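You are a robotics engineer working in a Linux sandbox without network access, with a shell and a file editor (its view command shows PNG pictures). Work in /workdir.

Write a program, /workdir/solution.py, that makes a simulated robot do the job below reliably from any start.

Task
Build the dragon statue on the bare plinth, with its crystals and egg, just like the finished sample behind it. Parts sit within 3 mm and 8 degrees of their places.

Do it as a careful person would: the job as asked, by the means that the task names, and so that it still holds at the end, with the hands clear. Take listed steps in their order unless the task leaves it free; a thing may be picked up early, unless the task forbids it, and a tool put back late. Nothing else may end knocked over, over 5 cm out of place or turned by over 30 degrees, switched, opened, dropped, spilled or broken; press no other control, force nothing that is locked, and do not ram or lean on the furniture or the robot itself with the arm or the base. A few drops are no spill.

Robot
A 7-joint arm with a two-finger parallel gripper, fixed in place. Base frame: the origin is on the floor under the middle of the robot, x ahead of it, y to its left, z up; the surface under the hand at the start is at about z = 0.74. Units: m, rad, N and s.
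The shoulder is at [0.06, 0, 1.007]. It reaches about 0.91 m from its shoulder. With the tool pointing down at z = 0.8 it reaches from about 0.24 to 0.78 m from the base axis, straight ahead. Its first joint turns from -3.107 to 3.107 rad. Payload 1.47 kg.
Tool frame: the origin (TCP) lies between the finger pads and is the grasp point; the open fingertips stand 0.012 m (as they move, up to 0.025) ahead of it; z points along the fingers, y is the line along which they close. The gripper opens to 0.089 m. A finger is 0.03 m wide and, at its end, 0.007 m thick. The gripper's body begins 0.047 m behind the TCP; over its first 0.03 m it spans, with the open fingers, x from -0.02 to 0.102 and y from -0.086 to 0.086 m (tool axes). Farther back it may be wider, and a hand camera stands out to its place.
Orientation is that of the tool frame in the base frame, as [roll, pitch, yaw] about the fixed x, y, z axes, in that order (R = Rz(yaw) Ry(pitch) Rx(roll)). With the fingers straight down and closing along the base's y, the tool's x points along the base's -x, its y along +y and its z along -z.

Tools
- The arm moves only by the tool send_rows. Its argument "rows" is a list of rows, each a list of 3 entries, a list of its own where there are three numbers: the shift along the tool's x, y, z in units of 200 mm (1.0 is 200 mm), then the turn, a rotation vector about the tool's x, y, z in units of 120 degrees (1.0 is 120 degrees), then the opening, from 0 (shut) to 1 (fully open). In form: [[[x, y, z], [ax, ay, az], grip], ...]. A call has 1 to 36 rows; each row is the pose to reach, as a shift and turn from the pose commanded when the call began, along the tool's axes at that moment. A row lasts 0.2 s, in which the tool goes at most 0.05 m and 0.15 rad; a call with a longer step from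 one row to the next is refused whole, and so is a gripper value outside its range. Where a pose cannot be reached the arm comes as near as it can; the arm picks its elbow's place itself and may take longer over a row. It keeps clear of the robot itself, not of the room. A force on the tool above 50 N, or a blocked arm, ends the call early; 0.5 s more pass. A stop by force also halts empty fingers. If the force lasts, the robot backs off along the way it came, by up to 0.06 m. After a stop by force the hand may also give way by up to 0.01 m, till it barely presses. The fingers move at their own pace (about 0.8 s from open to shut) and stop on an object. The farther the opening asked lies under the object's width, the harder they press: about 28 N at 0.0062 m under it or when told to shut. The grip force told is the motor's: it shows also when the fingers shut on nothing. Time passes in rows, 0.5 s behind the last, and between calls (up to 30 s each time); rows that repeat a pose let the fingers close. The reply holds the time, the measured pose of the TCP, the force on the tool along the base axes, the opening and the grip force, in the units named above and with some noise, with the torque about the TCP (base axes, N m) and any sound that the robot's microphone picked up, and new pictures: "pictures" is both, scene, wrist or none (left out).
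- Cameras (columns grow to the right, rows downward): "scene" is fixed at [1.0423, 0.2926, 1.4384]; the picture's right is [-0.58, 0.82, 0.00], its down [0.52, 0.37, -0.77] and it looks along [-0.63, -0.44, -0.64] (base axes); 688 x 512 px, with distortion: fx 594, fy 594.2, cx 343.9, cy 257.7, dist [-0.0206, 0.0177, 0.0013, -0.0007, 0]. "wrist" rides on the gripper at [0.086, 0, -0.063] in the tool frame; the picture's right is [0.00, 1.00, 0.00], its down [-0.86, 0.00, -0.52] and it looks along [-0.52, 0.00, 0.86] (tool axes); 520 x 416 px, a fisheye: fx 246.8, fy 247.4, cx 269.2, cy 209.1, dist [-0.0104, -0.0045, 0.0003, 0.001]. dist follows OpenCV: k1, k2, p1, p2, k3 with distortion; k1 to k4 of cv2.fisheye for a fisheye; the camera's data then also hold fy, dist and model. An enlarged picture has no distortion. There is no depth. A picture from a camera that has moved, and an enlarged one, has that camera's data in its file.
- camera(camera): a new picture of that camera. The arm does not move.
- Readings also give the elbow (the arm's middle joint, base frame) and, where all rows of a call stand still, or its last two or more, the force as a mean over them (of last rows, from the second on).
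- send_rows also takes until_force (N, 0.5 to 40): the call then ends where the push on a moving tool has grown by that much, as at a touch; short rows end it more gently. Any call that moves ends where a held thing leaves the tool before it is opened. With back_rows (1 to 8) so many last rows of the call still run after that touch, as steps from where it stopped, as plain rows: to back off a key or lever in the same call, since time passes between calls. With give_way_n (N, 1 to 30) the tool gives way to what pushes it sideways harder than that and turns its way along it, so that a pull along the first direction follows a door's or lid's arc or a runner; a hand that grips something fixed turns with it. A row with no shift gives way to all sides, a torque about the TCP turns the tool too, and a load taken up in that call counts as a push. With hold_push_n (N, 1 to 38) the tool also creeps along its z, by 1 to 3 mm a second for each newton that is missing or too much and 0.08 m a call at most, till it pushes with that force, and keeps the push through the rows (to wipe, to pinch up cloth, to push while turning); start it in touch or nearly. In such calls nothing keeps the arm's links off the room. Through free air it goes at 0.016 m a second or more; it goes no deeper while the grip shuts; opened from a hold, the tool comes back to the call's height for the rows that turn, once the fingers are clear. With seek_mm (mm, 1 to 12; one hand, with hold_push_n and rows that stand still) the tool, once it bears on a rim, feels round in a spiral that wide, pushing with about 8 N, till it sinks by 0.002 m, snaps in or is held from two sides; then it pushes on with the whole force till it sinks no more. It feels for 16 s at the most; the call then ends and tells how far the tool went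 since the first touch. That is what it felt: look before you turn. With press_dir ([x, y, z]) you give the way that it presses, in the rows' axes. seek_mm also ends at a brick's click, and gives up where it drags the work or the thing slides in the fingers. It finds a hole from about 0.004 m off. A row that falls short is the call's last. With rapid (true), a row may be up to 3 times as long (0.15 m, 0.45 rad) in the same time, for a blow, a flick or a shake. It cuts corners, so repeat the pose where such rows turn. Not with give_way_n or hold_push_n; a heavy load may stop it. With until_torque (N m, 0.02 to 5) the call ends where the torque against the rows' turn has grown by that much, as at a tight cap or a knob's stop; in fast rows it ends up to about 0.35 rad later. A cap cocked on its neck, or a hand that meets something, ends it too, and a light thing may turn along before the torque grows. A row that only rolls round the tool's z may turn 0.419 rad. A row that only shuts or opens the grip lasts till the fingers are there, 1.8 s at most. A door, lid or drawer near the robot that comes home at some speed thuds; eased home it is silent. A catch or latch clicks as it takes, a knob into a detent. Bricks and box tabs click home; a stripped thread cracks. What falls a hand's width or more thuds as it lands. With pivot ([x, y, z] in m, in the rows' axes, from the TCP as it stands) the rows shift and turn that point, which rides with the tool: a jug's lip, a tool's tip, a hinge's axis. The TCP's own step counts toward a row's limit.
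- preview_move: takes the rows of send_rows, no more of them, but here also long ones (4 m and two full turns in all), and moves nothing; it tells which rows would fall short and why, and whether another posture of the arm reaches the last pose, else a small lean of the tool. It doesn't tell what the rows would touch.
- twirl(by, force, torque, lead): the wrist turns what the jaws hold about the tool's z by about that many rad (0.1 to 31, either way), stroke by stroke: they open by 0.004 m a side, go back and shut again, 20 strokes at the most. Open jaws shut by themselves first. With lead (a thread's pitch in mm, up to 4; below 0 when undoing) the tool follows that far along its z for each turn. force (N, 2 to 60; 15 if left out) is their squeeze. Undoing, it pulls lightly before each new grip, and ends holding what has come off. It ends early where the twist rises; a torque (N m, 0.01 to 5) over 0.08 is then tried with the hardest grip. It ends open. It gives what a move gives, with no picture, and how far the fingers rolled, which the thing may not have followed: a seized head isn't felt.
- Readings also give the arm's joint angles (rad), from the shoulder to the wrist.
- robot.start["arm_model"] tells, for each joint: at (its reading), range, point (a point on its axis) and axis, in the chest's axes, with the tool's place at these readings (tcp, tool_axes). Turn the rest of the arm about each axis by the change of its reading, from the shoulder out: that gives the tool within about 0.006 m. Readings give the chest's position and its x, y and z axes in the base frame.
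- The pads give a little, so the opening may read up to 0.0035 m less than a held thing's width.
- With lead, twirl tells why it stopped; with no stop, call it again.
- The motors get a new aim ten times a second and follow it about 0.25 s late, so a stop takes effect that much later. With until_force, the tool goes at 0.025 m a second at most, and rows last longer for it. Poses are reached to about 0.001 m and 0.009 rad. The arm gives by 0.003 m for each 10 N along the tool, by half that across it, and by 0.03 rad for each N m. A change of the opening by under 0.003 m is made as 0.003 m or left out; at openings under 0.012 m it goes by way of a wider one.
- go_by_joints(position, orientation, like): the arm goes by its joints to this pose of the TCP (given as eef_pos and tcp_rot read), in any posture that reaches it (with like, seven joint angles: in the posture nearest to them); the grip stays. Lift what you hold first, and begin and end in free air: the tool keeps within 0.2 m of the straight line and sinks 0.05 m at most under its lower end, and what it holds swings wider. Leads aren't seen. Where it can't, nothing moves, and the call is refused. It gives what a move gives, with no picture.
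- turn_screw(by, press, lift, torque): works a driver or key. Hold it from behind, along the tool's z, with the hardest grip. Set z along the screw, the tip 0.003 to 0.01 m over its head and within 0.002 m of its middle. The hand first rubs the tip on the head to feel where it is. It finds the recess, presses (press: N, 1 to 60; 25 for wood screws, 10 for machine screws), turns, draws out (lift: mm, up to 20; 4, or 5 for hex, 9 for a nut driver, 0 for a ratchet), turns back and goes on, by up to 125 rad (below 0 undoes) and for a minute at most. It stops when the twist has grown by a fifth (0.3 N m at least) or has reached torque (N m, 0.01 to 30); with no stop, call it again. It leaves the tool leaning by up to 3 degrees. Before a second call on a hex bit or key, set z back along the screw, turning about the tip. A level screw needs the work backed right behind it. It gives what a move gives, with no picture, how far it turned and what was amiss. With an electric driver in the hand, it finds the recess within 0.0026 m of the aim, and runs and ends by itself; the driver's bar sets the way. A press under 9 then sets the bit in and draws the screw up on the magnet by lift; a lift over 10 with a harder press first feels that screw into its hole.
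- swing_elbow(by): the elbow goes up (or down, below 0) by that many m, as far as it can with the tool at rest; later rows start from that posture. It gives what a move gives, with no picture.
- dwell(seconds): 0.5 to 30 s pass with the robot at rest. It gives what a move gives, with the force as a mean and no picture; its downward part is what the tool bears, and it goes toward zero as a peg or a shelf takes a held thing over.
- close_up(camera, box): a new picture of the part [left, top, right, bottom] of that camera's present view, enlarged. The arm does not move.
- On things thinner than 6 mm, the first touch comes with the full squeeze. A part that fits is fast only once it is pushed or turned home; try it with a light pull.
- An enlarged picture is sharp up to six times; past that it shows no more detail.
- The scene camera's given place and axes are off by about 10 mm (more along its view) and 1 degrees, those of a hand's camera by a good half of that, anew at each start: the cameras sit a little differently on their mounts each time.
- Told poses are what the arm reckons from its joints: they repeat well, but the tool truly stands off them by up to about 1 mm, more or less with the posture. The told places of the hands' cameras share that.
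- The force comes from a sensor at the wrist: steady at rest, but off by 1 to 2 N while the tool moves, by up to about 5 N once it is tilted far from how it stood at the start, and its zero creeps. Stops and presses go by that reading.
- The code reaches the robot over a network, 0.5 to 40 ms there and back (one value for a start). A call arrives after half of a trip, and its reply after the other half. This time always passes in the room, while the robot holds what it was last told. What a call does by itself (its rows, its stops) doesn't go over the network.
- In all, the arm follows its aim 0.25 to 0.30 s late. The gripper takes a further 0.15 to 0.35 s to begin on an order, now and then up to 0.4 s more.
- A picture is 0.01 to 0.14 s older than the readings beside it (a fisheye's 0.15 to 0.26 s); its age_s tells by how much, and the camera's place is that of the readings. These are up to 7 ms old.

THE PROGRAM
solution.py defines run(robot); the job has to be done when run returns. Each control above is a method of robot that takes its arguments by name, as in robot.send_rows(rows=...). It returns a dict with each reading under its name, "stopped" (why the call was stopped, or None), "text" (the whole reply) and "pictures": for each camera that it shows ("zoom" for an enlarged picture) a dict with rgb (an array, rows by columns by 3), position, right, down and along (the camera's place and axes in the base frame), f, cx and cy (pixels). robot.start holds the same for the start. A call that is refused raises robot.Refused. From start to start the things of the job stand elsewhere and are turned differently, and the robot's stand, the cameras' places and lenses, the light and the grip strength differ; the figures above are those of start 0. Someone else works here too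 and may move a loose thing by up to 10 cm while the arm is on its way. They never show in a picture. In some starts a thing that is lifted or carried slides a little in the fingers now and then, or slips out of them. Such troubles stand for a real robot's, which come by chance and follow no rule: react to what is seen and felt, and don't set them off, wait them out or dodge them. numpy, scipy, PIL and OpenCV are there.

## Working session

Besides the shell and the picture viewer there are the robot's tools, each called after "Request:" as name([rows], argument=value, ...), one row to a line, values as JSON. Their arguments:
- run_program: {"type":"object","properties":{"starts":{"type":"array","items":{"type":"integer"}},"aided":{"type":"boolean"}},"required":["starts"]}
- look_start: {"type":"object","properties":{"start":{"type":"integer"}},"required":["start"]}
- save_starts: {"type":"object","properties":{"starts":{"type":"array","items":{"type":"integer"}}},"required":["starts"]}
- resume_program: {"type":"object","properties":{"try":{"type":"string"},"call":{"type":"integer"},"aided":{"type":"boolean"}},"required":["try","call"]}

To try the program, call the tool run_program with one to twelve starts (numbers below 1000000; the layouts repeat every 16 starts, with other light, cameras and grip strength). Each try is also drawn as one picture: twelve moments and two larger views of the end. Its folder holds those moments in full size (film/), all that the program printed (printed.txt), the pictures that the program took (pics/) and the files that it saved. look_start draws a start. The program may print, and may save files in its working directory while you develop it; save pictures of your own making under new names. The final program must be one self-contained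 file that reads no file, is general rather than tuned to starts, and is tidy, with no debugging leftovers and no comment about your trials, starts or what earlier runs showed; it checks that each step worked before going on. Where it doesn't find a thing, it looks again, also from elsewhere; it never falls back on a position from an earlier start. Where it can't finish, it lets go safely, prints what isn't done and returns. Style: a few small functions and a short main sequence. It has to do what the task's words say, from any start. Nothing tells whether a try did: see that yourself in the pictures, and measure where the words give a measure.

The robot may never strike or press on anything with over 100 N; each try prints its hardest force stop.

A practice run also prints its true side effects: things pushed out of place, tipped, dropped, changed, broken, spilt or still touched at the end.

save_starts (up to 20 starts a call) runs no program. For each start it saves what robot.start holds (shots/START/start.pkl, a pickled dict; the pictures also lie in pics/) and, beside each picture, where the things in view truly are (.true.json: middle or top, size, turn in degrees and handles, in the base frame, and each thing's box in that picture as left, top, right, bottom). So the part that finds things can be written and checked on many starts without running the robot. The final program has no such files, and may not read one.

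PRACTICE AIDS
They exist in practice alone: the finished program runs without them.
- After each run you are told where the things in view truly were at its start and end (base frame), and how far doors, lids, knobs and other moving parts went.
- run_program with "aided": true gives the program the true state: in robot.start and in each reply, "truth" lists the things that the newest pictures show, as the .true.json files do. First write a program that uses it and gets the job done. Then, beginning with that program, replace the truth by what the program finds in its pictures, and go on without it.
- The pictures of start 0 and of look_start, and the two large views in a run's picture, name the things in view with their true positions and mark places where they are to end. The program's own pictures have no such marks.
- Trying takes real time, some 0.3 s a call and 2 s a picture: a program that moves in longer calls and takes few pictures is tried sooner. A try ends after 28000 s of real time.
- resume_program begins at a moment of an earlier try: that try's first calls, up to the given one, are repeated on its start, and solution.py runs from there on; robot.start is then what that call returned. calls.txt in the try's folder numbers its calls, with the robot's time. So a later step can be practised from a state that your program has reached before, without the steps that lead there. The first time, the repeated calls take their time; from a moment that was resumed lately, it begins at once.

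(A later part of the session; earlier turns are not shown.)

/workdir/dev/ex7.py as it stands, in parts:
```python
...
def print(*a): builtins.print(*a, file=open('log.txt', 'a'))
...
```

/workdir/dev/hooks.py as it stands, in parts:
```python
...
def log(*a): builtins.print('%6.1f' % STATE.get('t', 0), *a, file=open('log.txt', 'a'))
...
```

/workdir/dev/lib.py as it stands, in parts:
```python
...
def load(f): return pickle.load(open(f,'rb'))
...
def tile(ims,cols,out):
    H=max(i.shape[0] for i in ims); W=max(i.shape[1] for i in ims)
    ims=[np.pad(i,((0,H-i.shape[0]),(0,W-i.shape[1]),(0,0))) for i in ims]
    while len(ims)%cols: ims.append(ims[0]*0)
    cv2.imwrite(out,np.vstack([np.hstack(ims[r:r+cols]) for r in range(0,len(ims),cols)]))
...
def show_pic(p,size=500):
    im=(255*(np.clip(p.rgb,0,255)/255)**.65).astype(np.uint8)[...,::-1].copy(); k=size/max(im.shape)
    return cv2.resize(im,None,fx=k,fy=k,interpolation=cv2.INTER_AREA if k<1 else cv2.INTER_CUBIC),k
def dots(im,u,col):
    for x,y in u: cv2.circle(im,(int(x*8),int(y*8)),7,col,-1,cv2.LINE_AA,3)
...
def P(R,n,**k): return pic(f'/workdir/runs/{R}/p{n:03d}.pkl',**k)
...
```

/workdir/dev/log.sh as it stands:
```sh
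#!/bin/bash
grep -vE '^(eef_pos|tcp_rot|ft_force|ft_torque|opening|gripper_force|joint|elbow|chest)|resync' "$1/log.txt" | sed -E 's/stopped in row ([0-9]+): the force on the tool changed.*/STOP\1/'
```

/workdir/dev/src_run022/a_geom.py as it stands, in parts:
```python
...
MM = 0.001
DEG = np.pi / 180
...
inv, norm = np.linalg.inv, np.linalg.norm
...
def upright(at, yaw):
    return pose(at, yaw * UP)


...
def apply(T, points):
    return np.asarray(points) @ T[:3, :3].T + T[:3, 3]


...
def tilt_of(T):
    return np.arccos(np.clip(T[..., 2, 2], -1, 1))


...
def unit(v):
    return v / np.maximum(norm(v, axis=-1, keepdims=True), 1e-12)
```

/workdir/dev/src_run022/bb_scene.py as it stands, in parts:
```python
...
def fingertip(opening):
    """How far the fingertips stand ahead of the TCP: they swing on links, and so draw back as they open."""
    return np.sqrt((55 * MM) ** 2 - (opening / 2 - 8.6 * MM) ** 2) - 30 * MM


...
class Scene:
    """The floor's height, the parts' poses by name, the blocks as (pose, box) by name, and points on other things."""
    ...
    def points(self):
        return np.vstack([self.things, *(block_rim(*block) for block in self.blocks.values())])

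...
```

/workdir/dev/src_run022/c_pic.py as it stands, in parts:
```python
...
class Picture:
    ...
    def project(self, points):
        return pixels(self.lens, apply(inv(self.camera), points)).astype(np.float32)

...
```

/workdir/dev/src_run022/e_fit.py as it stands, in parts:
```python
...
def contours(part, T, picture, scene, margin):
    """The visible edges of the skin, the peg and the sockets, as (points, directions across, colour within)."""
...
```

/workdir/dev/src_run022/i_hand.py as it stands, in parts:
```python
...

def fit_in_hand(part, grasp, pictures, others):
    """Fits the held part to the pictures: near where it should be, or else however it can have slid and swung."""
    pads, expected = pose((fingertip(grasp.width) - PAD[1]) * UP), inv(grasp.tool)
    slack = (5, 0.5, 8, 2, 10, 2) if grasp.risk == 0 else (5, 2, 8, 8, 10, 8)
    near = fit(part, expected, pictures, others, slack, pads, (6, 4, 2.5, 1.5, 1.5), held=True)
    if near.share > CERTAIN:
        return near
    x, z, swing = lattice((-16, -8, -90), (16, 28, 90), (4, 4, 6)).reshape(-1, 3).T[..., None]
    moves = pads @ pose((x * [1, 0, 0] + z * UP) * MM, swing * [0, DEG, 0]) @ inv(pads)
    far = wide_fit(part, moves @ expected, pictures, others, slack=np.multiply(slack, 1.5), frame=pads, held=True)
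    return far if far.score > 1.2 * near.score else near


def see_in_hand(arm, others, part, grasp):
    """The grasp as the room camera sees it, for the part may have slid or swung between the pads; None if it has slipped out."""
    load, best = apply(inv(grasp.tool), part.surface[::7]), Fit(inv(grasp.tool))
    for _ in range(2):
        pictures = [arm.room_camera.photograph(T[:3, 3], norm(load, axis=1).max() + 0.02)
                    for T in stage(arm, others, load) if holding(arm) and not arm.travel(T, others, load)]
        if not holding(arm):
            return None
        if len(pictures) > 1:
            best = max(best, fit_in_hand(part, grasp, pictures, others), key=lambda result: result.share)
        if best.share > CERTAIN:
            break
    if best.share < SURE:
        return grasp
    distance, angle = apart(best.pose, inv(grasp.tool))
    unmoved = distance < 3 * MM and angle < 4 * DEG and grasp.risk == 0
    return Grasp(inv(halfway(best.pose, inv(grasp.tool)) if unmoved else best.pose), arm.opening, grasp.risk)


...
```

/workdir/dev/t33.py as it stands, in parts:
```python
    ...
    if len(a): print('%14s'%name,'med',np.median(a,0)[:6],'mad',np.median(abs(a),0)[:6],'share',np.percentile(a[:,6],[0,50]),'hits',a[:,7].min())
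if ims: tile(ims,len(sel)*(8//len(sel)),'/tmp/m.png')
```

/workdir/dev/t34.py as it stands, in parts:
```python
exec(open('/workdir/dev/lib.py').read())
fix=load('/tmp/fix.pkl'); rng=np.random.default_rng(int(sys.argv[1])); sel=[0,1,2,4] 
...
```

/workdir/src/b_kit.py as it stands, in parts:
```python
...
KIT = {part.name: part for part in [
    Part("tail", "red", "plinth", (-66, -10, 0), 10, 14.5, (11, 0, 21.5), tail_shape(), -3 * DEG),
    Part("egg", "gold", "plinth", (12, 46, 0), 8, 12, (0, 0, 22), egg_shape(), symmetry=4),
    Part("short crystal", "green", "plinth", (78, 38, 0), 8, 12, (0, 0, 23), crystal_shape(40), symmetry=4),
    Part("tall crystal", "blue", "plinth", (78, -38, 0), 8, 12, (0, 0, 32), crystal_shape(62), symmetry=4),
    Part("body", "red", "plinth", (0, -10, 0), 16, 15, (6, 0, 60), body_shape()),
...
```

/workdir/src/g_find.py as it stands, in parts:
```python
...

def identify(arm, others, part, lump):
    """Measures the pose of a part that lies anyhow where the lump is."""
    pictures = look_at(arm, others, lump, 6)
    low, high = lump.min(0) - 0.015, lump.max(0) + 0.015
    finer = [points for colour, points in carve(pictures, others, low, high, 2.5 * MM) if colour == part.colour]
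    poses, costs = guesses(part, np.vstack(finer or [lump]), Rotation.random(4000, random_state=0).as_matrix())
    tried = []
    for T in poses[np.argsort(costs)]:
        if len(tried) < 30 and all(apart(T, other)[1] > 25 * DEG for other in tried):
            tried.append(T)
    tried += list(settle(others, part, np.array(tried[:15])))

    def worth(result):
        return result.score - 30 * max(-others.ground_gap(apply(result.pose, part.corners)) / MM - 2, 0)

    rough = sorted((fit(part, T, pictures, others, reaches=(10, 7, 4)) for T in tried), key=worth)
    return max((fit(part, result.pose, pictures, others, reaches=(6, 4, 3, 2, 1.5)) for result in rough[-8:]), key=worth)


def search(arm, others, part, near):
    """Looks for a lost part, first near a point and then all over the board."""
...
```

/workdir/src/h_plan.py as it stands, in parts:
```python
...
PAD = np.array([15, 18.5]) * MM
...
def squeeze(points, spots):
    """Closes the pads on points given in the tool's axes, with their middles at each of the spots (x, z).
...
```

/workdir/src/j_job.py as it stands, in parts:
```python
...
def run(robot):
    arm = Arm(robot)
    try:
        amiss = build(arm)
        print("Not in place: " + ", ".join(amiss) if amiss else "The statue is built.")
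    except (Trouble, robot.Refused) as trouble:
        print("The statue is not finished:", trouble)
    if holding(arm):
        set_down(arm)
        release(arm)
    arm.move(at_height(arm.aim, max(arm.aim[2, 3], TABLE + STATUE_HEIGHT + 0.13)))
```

```bash
cd /workdir && cat > dev/sumy.py <<'E'
"""sumy.py run-glob part[,part]  -> one line per install"""
import sys,glob,re,numpy as np
def vec(s): return np.array(s.split(),float)
for d in sorted(glob.glob('runs/'+sys.argv[1])):
    cur=None; out=[]
    for l in open(d+'/log.txt'):
        w=l.split()
        if len(w)<2: continue
        k=w[1]; e=None
        if k=='====': cur=[d[-3:].strip('t')+' '+' '.join(w[2:-2])+' @'+w[0][:-2]+':']; out.append(cur); continue
        if cur is None: continue
        m=re.search(r'tilt ([\d.]+) \| err \[(.*?)\] true yaw \S+ tilt (\d+)',l)
        bad=m and (np.linalg.norm(vec(m[2]))>4.5 or abs(float(m[1])-float(m[3]))>8)
        sh=re.search(r' (\d\.\d\d) ',l)
        if k in('locate','identify','fit_in_hand'): e={'l':'L','i':'I','f':'H'}[k[0]]+sh[1][1:]+('t%.0f'%float(m[1]) if m and k!='fit_in_hand' and float(m[1])>5 else '')+('!' if bad else '')
        elif k=='plan':
            m=re.search(r'plan (\w+).*?lean (\d+).*?width (\d+).*?risk (\d+)',l); p=re.search(r'pick lean (\d+)',l)
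            e='NONE' if not m else (f'[{m[1]} {p[1]}>{m[2]} w{m[3]} r{m[4]}]' if p and m[4]!='0' else f'[{m[1][0]}]' if p else f'>{m[1][0]}{m[2] if int(m[2])>9 else ""}')
        elif k=='pick': e='P' if w[2]=='True' else 'Px'+w[4]
        elif k=='plug_in': e='in' if w[2]=='True' else 'inX'
        elif k=='set_down': e='down'
        elif k=='INJECT': e='DROP'
        elif k=='see_in_hand': e='GONE'
        elif k in('SHORT','REFUSED'): e=k[:3]
        elif k=='STOP': e='left' if 'left the tool' in l else 'STOP'
        elif k=='seated': e='OK' if w[2]=='True' else 'FAIL'
        elif k in('LOST','Traceback'): e=k
        if e: cur.append(e)
    for c in out:
        if any(n in c[0] for n in sys.argv[2].split(',')) and (len(sys.argv)>3 or len(c)>9 or c[-1]!='OK'):
            s=' '.join(c); print(s.replace('[g] P ','',1) if len(sys.argv)<4 else s)
E
python3 dev/sumy.py '023*' crystal,egg,neck,head,body
```

```text
70 egg @517: L.93 DROP GONE I.88t138 [board 9>44 w24 r3] P H.90 down L.89t104 [stand 54>50 w24 r2] P H.84 >s49 in L.94 [g] P H.86 >g in L.94 OK
70 tall crystal @1147: L.95 DROP GONE I.93t88 [stand 54>35 w19 r2] P H.89 >s35 REF in L.95 [g] P H.89 >g in L.93 OK
70 head @3368: L.91 DROP GONE I.85t55 [goal 27>55 w10 r8] Px0.0 L.89t66 [stand 18>51 w23 r8] Px4.1 L.86t59 [board 36>25 w26 r5] Px6.5 L.34t63! I.86t90 [board 18>20 w39 r3] P H.88 down L.82t90 FAIL
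71 egg @917: L.87 DROP GONE I.22t88! LOST
71 short crystal @1076: L.94 DROP GONE I.83t111 [board 18>43 w19 r2] P H.83 down L.88t87 [stand 36>51 w19 r1] P H.86 >s51 REF in L.94 [g] P H.83 >g in L.92 OK
71 tall crystal @1529: L.93 DROP GONE I.93t88 [stand 36>52 w18 r1] P H.84 >s52 in L.94 [g] P H.90 >g in L.93 OK
72 egg @877: L.67 DROP GONE I.85t104 [stand 54>50 w24 r2] P H.88 >s47 in L.85 [g] P H.80 >g in L.94 OK
72 short crystal @1222: L.93 H.87 >g DROP I.87t87 [stand 45>49 w21 r5] P REF H.87 >s46 in L.95 [g] P H.88 >g in L.95 OK
72 tall crystal @1582: L.96 DROP GONE I.95t88 [stand 36>52 w18 r2] P H.88 >s53 REF REF in L.96 [g] P H.89 >g in L.93 OK
72 body @1945: L.90 DROP GONE I.26t45! I.29t19! I.27t98! I.34t108! LOST
73 egg @556: L.91 DROP GONE I.88t125 [board 18>19 w24 r1] P H.85 down L.07t88! I.74t99 [stand 45>54 w24 r2] P H.81 >b34 down L.18t88! I.89t104 [board 0>15 w24 r1] P H.82 down L.87t103 [stand 54>49 w24 r2] P REF H.89 >s49 REF in L.88 FAIL
73 short crystal @1274: L.90 DROP GONE I.82t87 [stand 36>51 w19 r2] P H.86 >s50 in L.94 [g] P H.91 >g in L.91 OK
73 tall crystal @1620: L.86 H.93 >g DROP I.84t88 [stand 36>53 w19 r5] P H.91 >s54 REF REF in L.91 [g] P H.91 >g in L.90 OK
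73 head @3044: L.89 H.82 >g DROP LOST
74 egg @570: L.95 H.90 >g DROP I.87t105 [stand 54>52 w23 r4] P REF H.80 >s50 REF inX left GONE I.91t104 [stand 54>50 w24 r2] P H.81 >s50 REF in L.94 [g] P H.91 >g in L.94 OK
74 tall crystal @1283: L.95 DROP GONE I.94t88 [stand 36>52 w18 r1] P H.89 >s52 in L.95 [g] P H.82 >g in L.93 OK
74 neck @1709: L.93 left GONE I.85t100 [stand 45>55 w21 r4] P H.91 >b53 REF down L.23t107! I.94t84 [stand 36>48 w21 r2] P H.91 >s48 in L.91 [g] P H.95 >g in L.77 OK
74 head @2953: L.90 DROP GONE I.87t38 [stand 9>31 w36 r4] P H.37! H.35! >s31 inX H.31! H.27! >s31 inX H.26! H.28! >g31 inX H.28! H.30! >g31 inX H.33! H.32! >b27 down L.54t41! I.88t91 [board 0>17 w44 r4] P H.88 down L.94t90 [stand 45>48 w63 r7] P H.85 >s49 REF left inX left GONE I.55t91! I.91 [g] P H.92 >g in L.85 OK
75 egg @812: L.92 DROP GONE LOST
75 short crystal @937: L.94 DROP GONE I.91t87 [stand 36>51 w19 r2] P H.83 >s50 in L.95 [g] P H.78 >g in L.91 OK
75 tall crystal @1280: L.95 DROP GONE I.94t88 [board 0>1 w19 r3] P H.88 down L.91t88 [stand 36>52 w18 r1] P H.89 >s52 in L.93 [g] P H.89 >g in L.95 OK
75 neck @1844: L.93 DROP GONE I.84t94 [board 9>10 w27 r3] P H.85 NONE down I.86t116 [board 27>4 w10 r2] P H.94 down L.93t96 [stand 45>54 w19 r4] P H.87 >s52 in L.95 [g] P H.87 >g in L.89 OK
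75 head @3048: L.90 DROP GONE I.87t36 [stand 0>36 w36 r4] P H.93 >s29 in L.90 [g] P H.91 >g in L.93 OK
76 egg @366: L.81 H.89 >g DROP I.25t100! I.81t105 [board 0>14 w24 r1] P H.87 down L.89t103 [stand 54>49 w24 r2] P REF H.93 >s49 inX left GONE I.24t94! I.88t103 [stand 54>49 w24 r2] P REF H.93 >s49 REF inX left GONE I.82t101 [stand 54>50 w19 r8] P left I.91t104 FAIL
76 short crystal @1241: L.92 H.88 >g DROP I.87t86 [board 0>5 w19 r2] P H.79 down L.96t87 [stand 54>33 w19 r1] P REF H.90 >s35 REF in L.94 [g] P H.89 >g in L.90 OK
76 head @3379: L.87 DROP GONE I.53t66! I.82t90 [board 18>3 w43 r4] P H.78 down L.83t89 [stand 45>48 w63 r8] P H.89 >s48 in L.79 [g] P H.88 >g in L.85 OK
77 egg @854: L.92 DROP GONE I.00t88! I.89t105 [board 18>15 w43 r5] P H.90 down L.90t104 [stand 54>49 w23 r3] P H.86 >s50 REF in L.93 [g] P H.83 >g27 in L.94 OK
77 short crystal @1336: L.95 H.82 >g DROP I.86 [g] P H.76 >g in L.94 OK
77 tall crystal @1573: L.93 DROP GONE I.93t88 [stand 45>56 w27 r8] P H.94 >s44 in L.96 [g] P H.91 >g in L.95 OK
77 head @3212: L.90 [g] Px39.5 L.92 DROP GONE I.90t44 [stand 9>51 w14 r6] P H.86 >s51 in L.92 [g] P H.90 >g in L.82 OK
```

```bash
cd /workdir && python3 dev/sumy.py '023*' tail,wing | cut -c1-420; grep -h INJECT runs/023*/log.txt | grep -c .
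```

```text
70 tail @145: L.83 DROP GONE I.84t91 [stand 36>56 w11 r3] P REF H.88 >s55 in L.89 [g] P H.90 >g in L.87 OK
70 right wing @1715: L.96 H.90 >g DROP I.85t92 [board 18>23 w14 r6] P H.86 down L.85t89 [board 0>1 w74 r5] P H.94 NONE down I.32t99! I.87t92 [board 9>23 w65 r6] P H.90 down L.87t84 [stand 36>48 w70 r9] STOP Px0.0 L.17t88! I.70t78! FAIL
70 left wing @2572: L.88 H.92 >g DROP I.87t95 [board 18>10 w42 r6] Px0.0 L.45t92! I.65t90! [board 0>5 w73 r5] P H.94 down L.90t77 [stand 54>50 w47 r9] P H.90 >b52 REF REF left down I.87t64 [board 0>21 w42 r6] Px14.9 L.20t57! I.76t83 FAIL
71 tail @143: L.92 DROP GONE I.84t144 [board 54>45 w11 r4] P REF REF SHO SHO SHO REF REF SHO left GONE SHO I.86t139 [board 9>55 w10 r2] P H.89 down L.86t140 [board 0>4 w11 r4] P H.89 down L.82t139 [board 36>55 w19 r4] P H.89 >b55 down L.21t61! I.82t140 FAIL
71 right wing @2057: L.96 H.94 >g10 DROP I.83t97 [board 36>40 w14 r4] Px0.0 L.82t90 NONE FAIL
71 left wing @2292: L.94 H.94 >g DROP I.33t171! I.89t98 [board 18>12 w75 r7] Px0.0 L.23t88! I.82t92 [board 9>12 w71 r6] P H.96 NONE down I.91t91 [board 0>2 w55 r7] left Px0.0 L.39t89! I.88t91 NONE FAIL
72 tail @135: L.85 DROP GONE I.84t161 [board 0>23 w10 r2] P H.92 down L.83t140 [board 0>4 w12 r4] P H.89 down L.81t140 [board 54>38 w11 r4] P H.82 down L.22t58! I.79t143 [board 54>45 w11 r4] P H.82 down L.18t75! I.83t144 FAIL
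73 tail @147: L.89 DROP GONE I.86t149 [board 54>35 w11 r4] P REF left GONE I.39t117! I.38t132! LOST
73 right wing @2185: L.98 DROP GONE I.84t79 [board 9>26 w60 r7] left Px0.0 L.84t83 [board 45>11 w73 r9] left Px0.0 L.40t87! I.63t82! [board 27>18 w15 r5] Px0.0 L.86t85 [board 27>28 w14 r5] P H.94 down L.89t80 FAIL
73 left wing @2785: L.95 DROP GONE I.42t102! I.44t100! LOST
74 tail @135: L.81 DROP GONE I.85t59 [stand 45>16 w9 r4] Px0.0 L.84t59 [stand 45>16 w9 r4] left Px0.0 L.79t59 [stand 45>16 w9 r4] Px0.0 L.78t59 [stand 45>16 w9 r4] left Px0.0 L.83t60 FAIL
74 right wing @2242: L.96 H.94 >g DROP I.25t78! LOST
74 left wing @2426: L.96 DROP GONE I.84t64 [stand 18>47 w12 r8] P H.92 >b36 REF left down I.80t92! [board 45>46 w70 r5] P REF left GONE I.47t104! LOST
75 tail @143: L.87 DROP GONE I.82t115 [board 9>35 w11 r6] P H.83 >b30 down L.80t139 [board 54>45 w11 r5] P REF H.88 down L.23t52! I.85t144 [board 9>16 w10 r2] P H.89 down L.85t144 [board 36>44 w11 r5] Px0.0 L.85t147 FAIL
75 right wing @2455: L.95 DROP GONE I.27t98! LOST
75 left wing @2710: L.94 DROP GONE I.93t66 [stand 45>21 w11 r2] P REF H.86 >s22 in L.89t6 [g] P H.91 >g in L.93 OK
76 tail @144: L.88 DROP GONE I.39t116! I.36t95! LOST
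76 right wing @2060: L.86 H.90 >g26 DROP I.56t113! [board 27>48 w10 r4] Px0.0 L.57t113! [board 27>46 w11 r3] Px0.0 L.53t118! I.57t44! [stand 9>51 w11 r5] Px0.0 L.62t42! [stand 9>49 w11 r7] P H.82 >s52 REF inX H.86 >b21 left down I.82t84 FAIL
76 left wing @2778: L.91 DROP GONE I.86t90 [board 0>3 w65 r6] P H.92 down L.84t90 [board 0>10 w64 r5] P H.94 down L.84t76 [board 0>9 w75 r5] Px18.4 L.46t81! I.79t95 [board 9>6 w42 r6] Px55.6 L.80t95 FAIL
77 tail @135: L.88 DROP GONE REF I.88t178 [board 54>55 w10 r5] P H.88 down L.88t72 [stand 36>40 w10 r5] P H.83 >s39 REF left I.84t143 [board 45>52 w11 r4] P H.84 down L.25t70! I.84t177 [board 54>44 w10 r7] P REF H.91 down L.86t89 FAIL
77 right wing @2088: L.95 DROP GONE I.33t84! I.82t83 [stand 54>40 w61 r9] left Px0.0 L.24t90! I.65t66 [stand 18>55 w13 r8] left Px0.0 L.83t71 [stand 36>35 w70 r9] Px84.3 L.85t68 [board 36>32 w14 r5] P REF REF H.75 down L.90t61 FAIL
77 left wing @2734: L.93 DROP GONE I.85t103 [board 9>24 w69 r5] Px39.9 SHO L.45t109! I.40t119! I.44t83! I.49t89! I.35t109! LOST
55
```

```bash
cd /workdir && cat > dev/t35.py <<'E'
"""t35.py run-glob part ok|bad from to : pictures before and after closing"""
exec(open('/workdir/dev/lib.py').read())
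import re
ims=[]; cases=[]
for d in sorted(glob.glob('runs/'+sys.argv[1])):
    part=None; L=open(d+'/log.txt').read().split('\n')
    for i,l in enumerate(L):
        if '====' in l: part=' '.join(l.split()[2:-2])
        if ' plan ' in l: pl=l
        m=re.search(r'closed p(\d+) p(\d+) opening ([\d.]+)',l)
        if m and sys.argv[2] in part:
            res=next(x for x in L[i:] if ' pick ' in x and ' plan ' not in x)
            if ('True' in res)==(sys.argv[3]=='ok'): cases.append((d[5:],part,int(m[1]),int(m[2]),m[3],pl,l))
print(len(cases))
for R,name,a,b,op,pl,l in cases[int(sys.argv[4]):int(sys.argv[5])]:
    k=load(glob.glob(f'runs/{R}/k{int(re.search(r" k(\d+)",pl)[1]):03d}_plan.pkl')[0]); part=KIT[name]; T=k['start']; tool,w,_=k['choice']
    for n in (a,b):
        p=P(R,n); im,s=show_pic(p,440); im=im[:,55:385]
        if n==a:
            for pts,ac,col in contours(part,T,p,Scene(**k['others']),1.5*MM):
                if len(pts): dots(im,(p.project(pts[::2])*s-[55,0]),(0,255,0))
        cv2.putText(im,f'{R[-2:]} p{n} w{w/MM:.0f} o{op}',(3,14),0,.5,(255,255,0)); ims.append(im)
    st,touch,_=squeeze(apply(inv(tool),part.surface),np.array([[0,fingertip(w)-PAD[1]]]))
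    print(R[-2:],a,'touch(part)',(apply(upright((0,0,0),-part.grip_yaw*("wing" in name))@tool,touch[:,0])/MM).round().tolist(),'h',(apply(T@tool,touch[:,0])[:,2]/MM-756).round(1),re.search(r'err \[.*?\]',l+'err []')[0])
tile(ims,4,'/tmp/m.png')
E
python3 dev/t35.py '023*' wing bad 0 6
```

```text
16
70 339 touch(part) [[10.0, 0.0, 80.0], [79.0, 2.0, 83.0]] h [24.1 23.2] err [30.8 20.   1.1]
70 390 touch(part) [[91.0, 1.0, 63.0], [68.0, -0.0, 29.0]] h [31.5 28.1] err [-2.5 18.7  2.8]
70 457 touch(part) [[35.0, -1.0, 16.0], [-5.0, 1.0, 33.0]] h [11.  19.9] err [  0.4 -20.4  -0. ]
71 342 touch(part) [[6.0, 1.0, 2.0], [-6.0, 3.0, 6.0]] h [20.6 21.7] err [-6.9 -2.2 11.6]
71 399 touch(part) [[87.0, 0.0, 101.0], [69.0, 0.0, 28.0]] h [37.4 38.9] err [40.8  4.1  5.8]
71 449 touch(part) [[39.0, -0.0, 20.0], [4.0, 0.0, 65.0]] h [5.7 6. ] err [-9.3 31.4  0.2]
```

View /tmp/m.png

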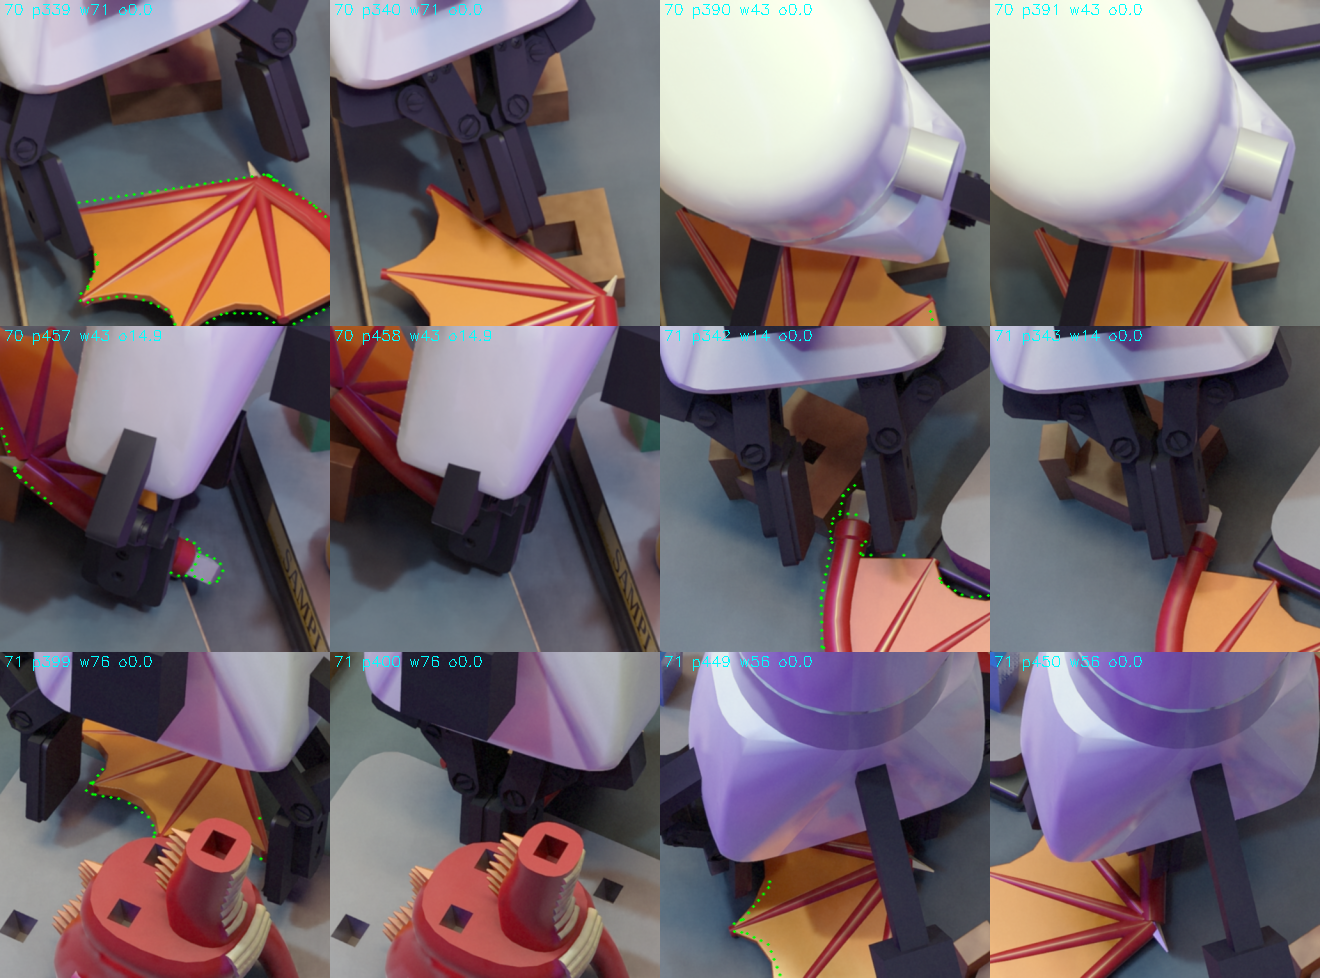

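```bash
cd /workdir && python3 dev/t35.py '023*' wing bad 6 16 | tail -10; echo; python3 dev/t35.py '023*' wing ok 0 20; grep -h -A1 "closed" runs/023*/log.txt | grep " pick True" | awk '{d=$5-$7; if (d>2.5||d<-2.5) printf "%s/%s ", $5, $7}'; echo;  python3 dev/t35.py '023*' tail bad 2 5;
```

```text
73 361 touch(part) [[34.0, 1.0, 14.0], [4.0, 1.0, 65.0]] h [21.9 23.4] err [  6.4   8.9 -13.6]
73 373 touch(part) [[59.0, 1.0, 31.0], [87.0, -1.0, 101.0]] h [33.5 48.9] err [-21.3 -11.5  -0.7]
73 397 touch(part) [[5.0, 3.0, 4.0], [-6.0, -2.0, 8.0]] h [28.4 27.8] err [ -4.    0.1 -11.6]
76 348 touch(part) [[-2.0, 3.0, 46.0], [4.0, -5.0, 43.0]] h [76.5 77.6] err [-3.6 -6.6  0.4]
76 360 touch(part) [[-2.0, 3.0, 45.0], [4.0, -5.0, 41.0]] h [77.3 78.3] err [-5.6 -7.2  0.4]
76 384 touch(part) [[13.0, 4.0, 66.0], [8.0, -2.0, 73.0]] h [73.8 75.6] err [-7.2 -2.9 -0. ]
76 485 touch(part) [[-3.0, 0.0, 41.0], [71.0, -0.0, 29.0]] h [16.8 14.2] err [-18.9 -14.7 -12.4]
77 364 touch(part) [[39.0, -0.0, 85.0], [94.0, -0.0, 61.0]] h [27.9 22.6] err [-22.6  12.5   8.5]
77 388 touch(part) [[8.0, 2.0, 73.0], [12.0, -4.0, 62.0]] h [36.3 35.5] err [ 1.6 -2.1  0.9]
77 450 touch(part) [[9.0, -0.0, 77.0], [75.0, 1.0, 52.0]] h [21.5 16.2] err [5.9 4.  0.6]

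14
70 261 touch(part) [[-6.0, 1.0, 8.0], [6.0, 3.0, 5.0]] h [8.8 9.4] err [ 1.4 -3.7  0.2]
70 278 touch(part) [[34.0, 1.0, 14.0], [10.0, -0.0, 83.0]] h [20.7 23.2] err [ 3.3  1.7 -0.7]
70 322 touch(part) [[71.0, -1.0, 28.0], [52.0, 1.0, 89.0]] h [21.9 17.4] err [-0.7 -1.7  0.5]
70 414 touch(part) [[10.0, 0.0, 82.0], [34.0, -0.0, 14.0]] h [14.7 14.9] err [ 2.8  3.2 -1.2]
70 431 touch(part) [[52.0, 0.0, 89.0], [90.0, -2.0, 60.0]] h [30.1 27.8] err [ 0.9  3.2 -0.5]
71 423 touch(part) [[33.0, 0.0, 14.0], [13.0, 0.0, 83.0]] h [17.9  9.3] err [ 0.4 -4.   0.5]
73 409 touch(part) [[6.0, 1.0, 5.0], [-6.0, 3.0, 8.0]] h [22.6 23.4] err [ 1.4  0.6 -0.1]
74 406 touch(part) [[11.0, 3.0, 54.0], [1.0, -1.0, 56.0]] h [33.8 35.2] err [-0.6 -1.   1.5]
74 432 touch(part) [[33.0, -0.0, 14.0], [34.0, -1.0, 83.0]] h [-10.6 -11.8] err [1571.1 -473.1  737.2]
75 433 touch(part) [[4.0, 5.0, 44.0], [4.0, -5.0, 44.0]] h [75.7 75.9] err [ 0.5  0.8 -1.2]
76 396 touch(part) [[12.0, 4.0, 59.0], [5.0, -2.0, 66.0]] h [69.  71.8] err [-3.  -2.4 -0.8]
76 451 touch(part) [[49.0, -0.0, 88.0], [70.0, 0.0, 28.0]] h [3.8 2.8] err [-4.2 -2.9 -0.6]
76 468 touch(part) [[53.0, 0.0, 90.0], [70.0, 0.0, 28.0]] h [20.  19.3] err [-2.   2.3 -2. ]
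77 410 touch(part) [[-6.0, 1.0, 7.0], [6.0, -3.0, 4.0]] h [9.8 9.5] err [-0.   0.1 -0.4]
9.2/11.9 67.5/74.1 62.1/65.3 67.2/73.2 8.4/11.8 66.9/71.8 8.8/11.7 8.8/11.6 20.8/23.6 18.4/21.5 67.2/70.4 31.2/36.6 60.5/63.1 9.3/11.9 21.7/27.7 31.6/36.7 61.6/65.0 62.1/64.9 60.5/63.3 8.8/11.7 20.6/27.5 
5
74 78 touch(part) [[-21.0, 39.0, 49.0], [-12.0, 36.0, 47.0]] h [8.9 9.3] err [-0.8 -2.   0.9]
74 90 touch(part) [[-21.0, 39.0, 49.0], [-12.0, 36.0, 47.0]] h [8.9 9.3] err [ 0.3 -2.6  1. ]
75 119 touch(part) [[-21.0, 27.0, 25.0], [-31.0, 26.0, 23.0]] h [41. 41.] err [0.6 0.3 0.7]
```

View /tmp/m.png

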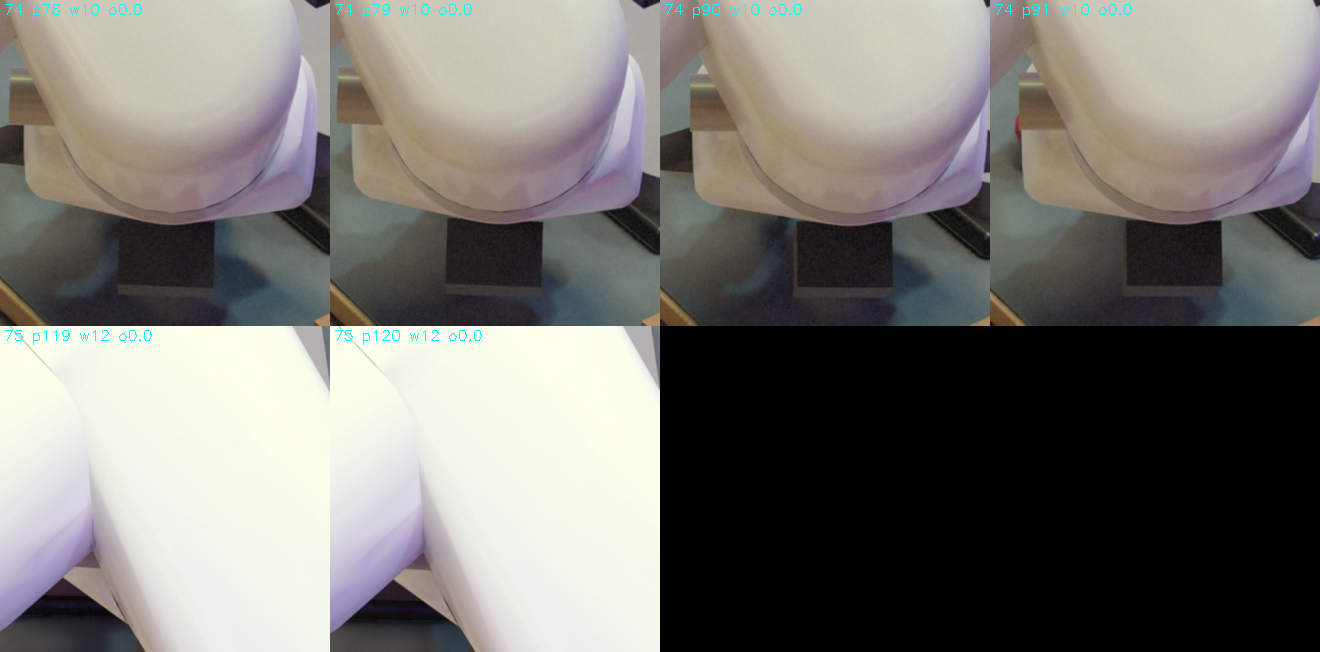

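```bash
cd /workdir && cat > dev/t36.py <<'E'
exec(open('/workdir/dev/lib.py').read())
def stable(points,com):
    rng=np.random.default_rng(0); d=unit(rng.normal(size=(40000,3))); V=points[ConvexHull(points).vertices]-com
    h=(d@V.T).max(1); nb=cKDTree(d).query(d,12)[1]; nxt=nb[np.arange(len(d)),h[nb].argmin(1)]
    for _ in range(12): nxt=nxt[nxt]
    # merge shallow basins
    lab=nxt.copy(); edges=[]
    for k in range(1,12):
        m=lab!=lab[nb[:,k]]; edges+=list(zip(np.maximum(h[m],h[nb[m,k]]),lab[m],lab[nb[m,k]]))
    edges.sort(); par={l:l for l in np.unique(lab)}; bar={}; area={l:(lab==l).mean() for l in par}
    def f(x):
        while par[x]!=x: x=par[x]
        return x
    for e,a,b in edges:
        a,b=f(a),f(b)
        if a!=b:
            if h[a]<h[b]: a,b=b,a
            bar[a]=e-h[a]; par[a]=b
            if bar[a]<.15*MM: area[b]+=area[a]
    for l in sorted(par,key=lambda l:h[l]):
        if bar.get(l,1)>.15*MM and area[l]>.01: print('   tilt %3.0f az %4.0f h %.1f barrier %.1f area %.2f'%(np.degrees(np.arccos(-d[l,2])),np.degrees(np.arctan2(-d[l,1],-d[l,0])),h[l]/MM,bar.get(l,.099)/MM,area[l]))
for n in ['tail','head','body','neck']:
    p=KIT[n]; print(n,p.centre_of_mass/MM); stable(p.corners,p.centre_of_mass)
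    if n!='neck': print(' no trim'); stable(np.vstack((p.skin[:-1] if n=='tail' else p.skin)+p.peg),p.centre_of_mass)
import re
for f in sorted(glob.glob('runs/023*/k*_plan.pkl')):
    k=load(f)
    if k['part'] in('tail','head') and k['start'] is not None and tilt_of(k['start'])>.4:
        T=k['start']; print(k['part'][0],'%.0f/%.0f/%.0f'%(tilt_of(T)/DEG,np.degrees(np.arctan2(T[2,1],T[2,0])),apply(T,KIT[k['part']].centre_of_mass)[2]/MM-756),end='; ')
E
python3 dev/t36.py
```

```text
tail [-8.6   8.32 15.08]
   tilt 138 az   68 h 11.5 barrier 99.0 area 0.58
   tilt  53 az  -91 h 13.9 barrier 3.8 area 0.14
   tilt  58 az -107 h 15.0 barrier 0.3 area 0.02
   tilt  65 az -121 h 15.4 barrier 0.3 area 0.02
   tilt  47 az  -65 h 15.5 barrier 0.2 area 0.03
   tilt  71 az -130 h 15.7 barrier 0.4 area 0.10
   tilt  44 az  -49 h 16.3 barrier 0.3 area 0.01
   tilt  45 az   -1 h 17.4 barrier 0.2 area 0.05
   tilt 140 az  134 h 19.6 barrier 0.2 area 0.01
 no trim
   tilt 141 az   66 h 11.0 barrier 99.0 area 0.56
   tilt  60 az -102 h 13.3 barrier 4.4 area 0.17
   tilt  62 az -108 h 13.5 barrier 0.2 area 0.02
   tilt  64 az -112 h 13.6 barrier 0.2 area 0.02
   tilt  71 az -124 h 13.7 barrier 0.4 area 0.07
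   tilt  55 az  -94 h 13.7 barrier 0.3 area 0.01
   tilt  47 az  -65 h 15.5 barrier 0.2 area 0.03
   tilt  44 az  -49 h 16.3 barrier 0.3 area 0.01
   tilt  45 az   -1 h 17.4 barrier 0.2 area 0.05
   tilt 114 az -155 h 20.1 barrier 0.4 area 0.03
   tilt 129 az -168 h 20.3 barrier 0.3 area 0.01
head [ 5.05 -0.06 13.64]
   tilt  73 az  104 h 11.5 barrier 99.0 area 0.41
   tilt  72 az -105 h 11.6 barrier 5.8 area 0.31
   tilt 152 az -177 h 16.2 barrier 1.1 area 0.06
   tilt 137 az  137 h 16.8 barrier 0.2 area 0.02
   tilt 146 az  153 h 16.9 barrier 0.2 area 0.01
   tilt 144 az -147 h 16.9 barrier 0.3 area 0.01
   tilt  73 az   -1 h 17.5 barrier 0.7 area 0.09
   tilt  72 az   -7 h 17.6 barrier 0.3 area 0.01
   tilt  67 az  -41 h 17.8 barrier 0.4 area 0.02
   tilt  68 az  -21 h 17.9 barrier 0.2 area 0.01
 no trim
   tilt  83 az  106 h 11.2 barrier 99.0 area 0.52
   tilt  84 az -106 h 11.4 barrier 2.0 area 0.28
   tilt  84 az   75 h 11.8 barrier 0.2 area 0.03
   tilt  85 az  -73 h 11.9 barrier 0.2 area 0.09
   tilt  89 az    0 h 16.1 barrier 1.2 area 0.07
body [-0.67 -0.04 35.95]
   tilt  99 az   94 h 28.6 barrier 99.0 area 0.33
   tilt 101 az  -86 h 28.7 barrier 9.3 area 0.22
   tilt 100 az  -93 h 28.7 barrier 0.3 area 0.01
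   tilt  98 az  -96 h 28.8 barrier 0.2 area 0.02
   tilt 109 az   44 h 32.8 barrier 0.2 area 0.01
   tilt 108 az  -44 h 32.9 barrier 0.3 area 0.03
   tilt 108 az   39 h 32.9 barrier 0.2 area 0.02
   tilt 180 az -164 h 38.3 barrier 5.2 area 0.08
   tilt 100 az -180 h 43.6 barrier 2.0 area 0.05
   tilt 102 az -147 h 43.9 barrier 0.3 area 0.01
   tilt  37 az  -88 h 44.7 barrier 0.4 area 0.04
   tilt  37 az   89 h 44.7 barrier 0.2 area 0.03
   tilt  31 az    1 h 46.8 barrier 0.3 area 0.02
   tilt  21 az -179 h 50.3 barrier 0.8 area 0.03
 no trim
   tilt  99 az   94 h 28.6 barrier 99.0 area 0.41
   tilt 101 az  -86 h 28.7 barrier 5.7 area 0.10
   tilt 100 az  -93 h 28.7 barrier 0.3 area 0.03
   tilt  98 az  -96 h 28.8 barrier 0.2 area 0.06
   tilt 109 az   44 h 32.8 barrier 0.2 area 0.01
   tilt 108 az  -44 h 32.9 barrier 0.3 area 0.02
   tilt 108 az   39 h 32.9 barrier 0.2 area 0.01
   tilt 109 az  -26 h 33.2 barrier 0.2 area 0.02
   tilt 109 az   26 h 33.2 barrier 0.2 area 0.01
   tilt 111 az   -7 h 33.3 barrier 0.8 area 0.02
   tilt 180 az -164 h 38.3 barrier 5.2 area 0.08
   tilt  95 az  180 h 41.0 barrier 1.4 area 0.05
   tilt  37 az   89 h 44.6 barrier 0.2 area 0.02
   tilt  31 az    1 h 46.8 barrier 0.3 area 0.02
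   tilt  31 az -180 h 47.5 barrier 1.6 area 0.02
neck [ 2.1   0.03 21.  ]
   tilt  93 az  -89 h 10.6 barrier 99.0 area 0.34
   tilt  93 az   87 h 10.6 barrier 4.2 area 0.24
   tilt  94 az  -82 h 10.8 barrier 0.2 area 0.06
   tilt  92 az  -96 h 10.9 barrier 0.2 area 0.03
   tilt  92 az   97 h 11.0 barrier 0.3 area 0.03
   tilt  91 az  104 h 11.6 barrier 0.4 area 0.05
   tilt  90 az -107 h 11.6 barrier 0.2 area 0.01
   tilt  89 az -112 h 12.1 barrier 0.4 area 0.03
   tilt  84 az -178 h 13.8 barrier 0.9 area 0.06
   tilt  85 az  143 h 14.2 barrier 0.2 area 0.02
   tilt  84 az  161 h 14.3 barrier 0.4 area 0.03
   tilt  84 az -162 h 14.3 barrier 0.2 area 0.04
   tilt  84 az -150 h 14.3 barrier 0.3 area 0.01
t 91/52/19; h 55/110/1; h 66/118/1; h 59/107/-0; h 91/105/-2; t 144/82/17; t 139/173/25; t 140/65/14; t 139/65/42; t 161/82/38; t 140/63/13; t 140/64/13; t 143/79/15; t 149/84/11; t 59/-102/15; t 59/-103/15; t 59/-102/15; t 59/-102/15; h 38/133/25; h 91/-105/13; h 90/-105/31; t 115/70/14; t 139/63/41; t 144/84/16; t 144/71/41; h 36/-133/24; h 90/105/13; h 89/104/31; t 178/-155/41; t 73/-108/26; t 143/76/15; t 177/-156/39; h 44/-31/25; 
```

```bash
cd /workdir && ls && wc -l src/*.py && ls dev | head -100 && ls runs | tail -20
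```

```text
dev
pics
runs
shots
solution.py
src
start0
v
   74 src/a_geom.py
  134 src/b_kit.py
  193 src/bb_scene.py
   76 src/c_pic.py
   74 src/d_plinth.py
  154 src/e_fit.py
  166 src/f_arm.py
  218 src/g_find.py
  216 src/h_plan.py
  167 src/i_hand.py
   55 src/j_job.py
 1527 total
b_kit_first.py
base.py
build.py
cal4.npy
ex1.py
ex10.py
ex11.py
ex12.py
ex13.py
ex14.py
ex15.py
ex2.py
ex3.py
ex4.py
ex5.py
ex6.py
ex7.py
ex8.py
ex9.py
hooks.py
lg.sh
lib.py
log.sh
model.py
mont.py
mot.py
refine.py
sets.pkl
src_ctx4a
src_ctx5a
src_ctx5b
src_ctx6
src_run022
sumy.py
t1.py
t10.py
t11.py
t12.py
t13.py
t14.py
t15.py
t16.py
t17.py
t18.py
t19.py
t2.py
t20.py
t21.py
t22.py
t23.py
t24.py
t25.py
t26.py
t27.py
t28.py
t29.py
t3.py
t30.py
t31.py
t32.py
t33.py
t34.py
t35.py
t36.py
t4.py
t5.py
t6.py
t7.py
t8.py
t9.py
vis.py
021_start58
021_start59
021_start60
021_start61
022_start62
022_start63
022_start64
022_start65
022_start66
022_start67
022_start68
022_start69
023_start70
023_start71
023_start72
023_start73
023_start74
023_start75
023_start76
023_start77
```

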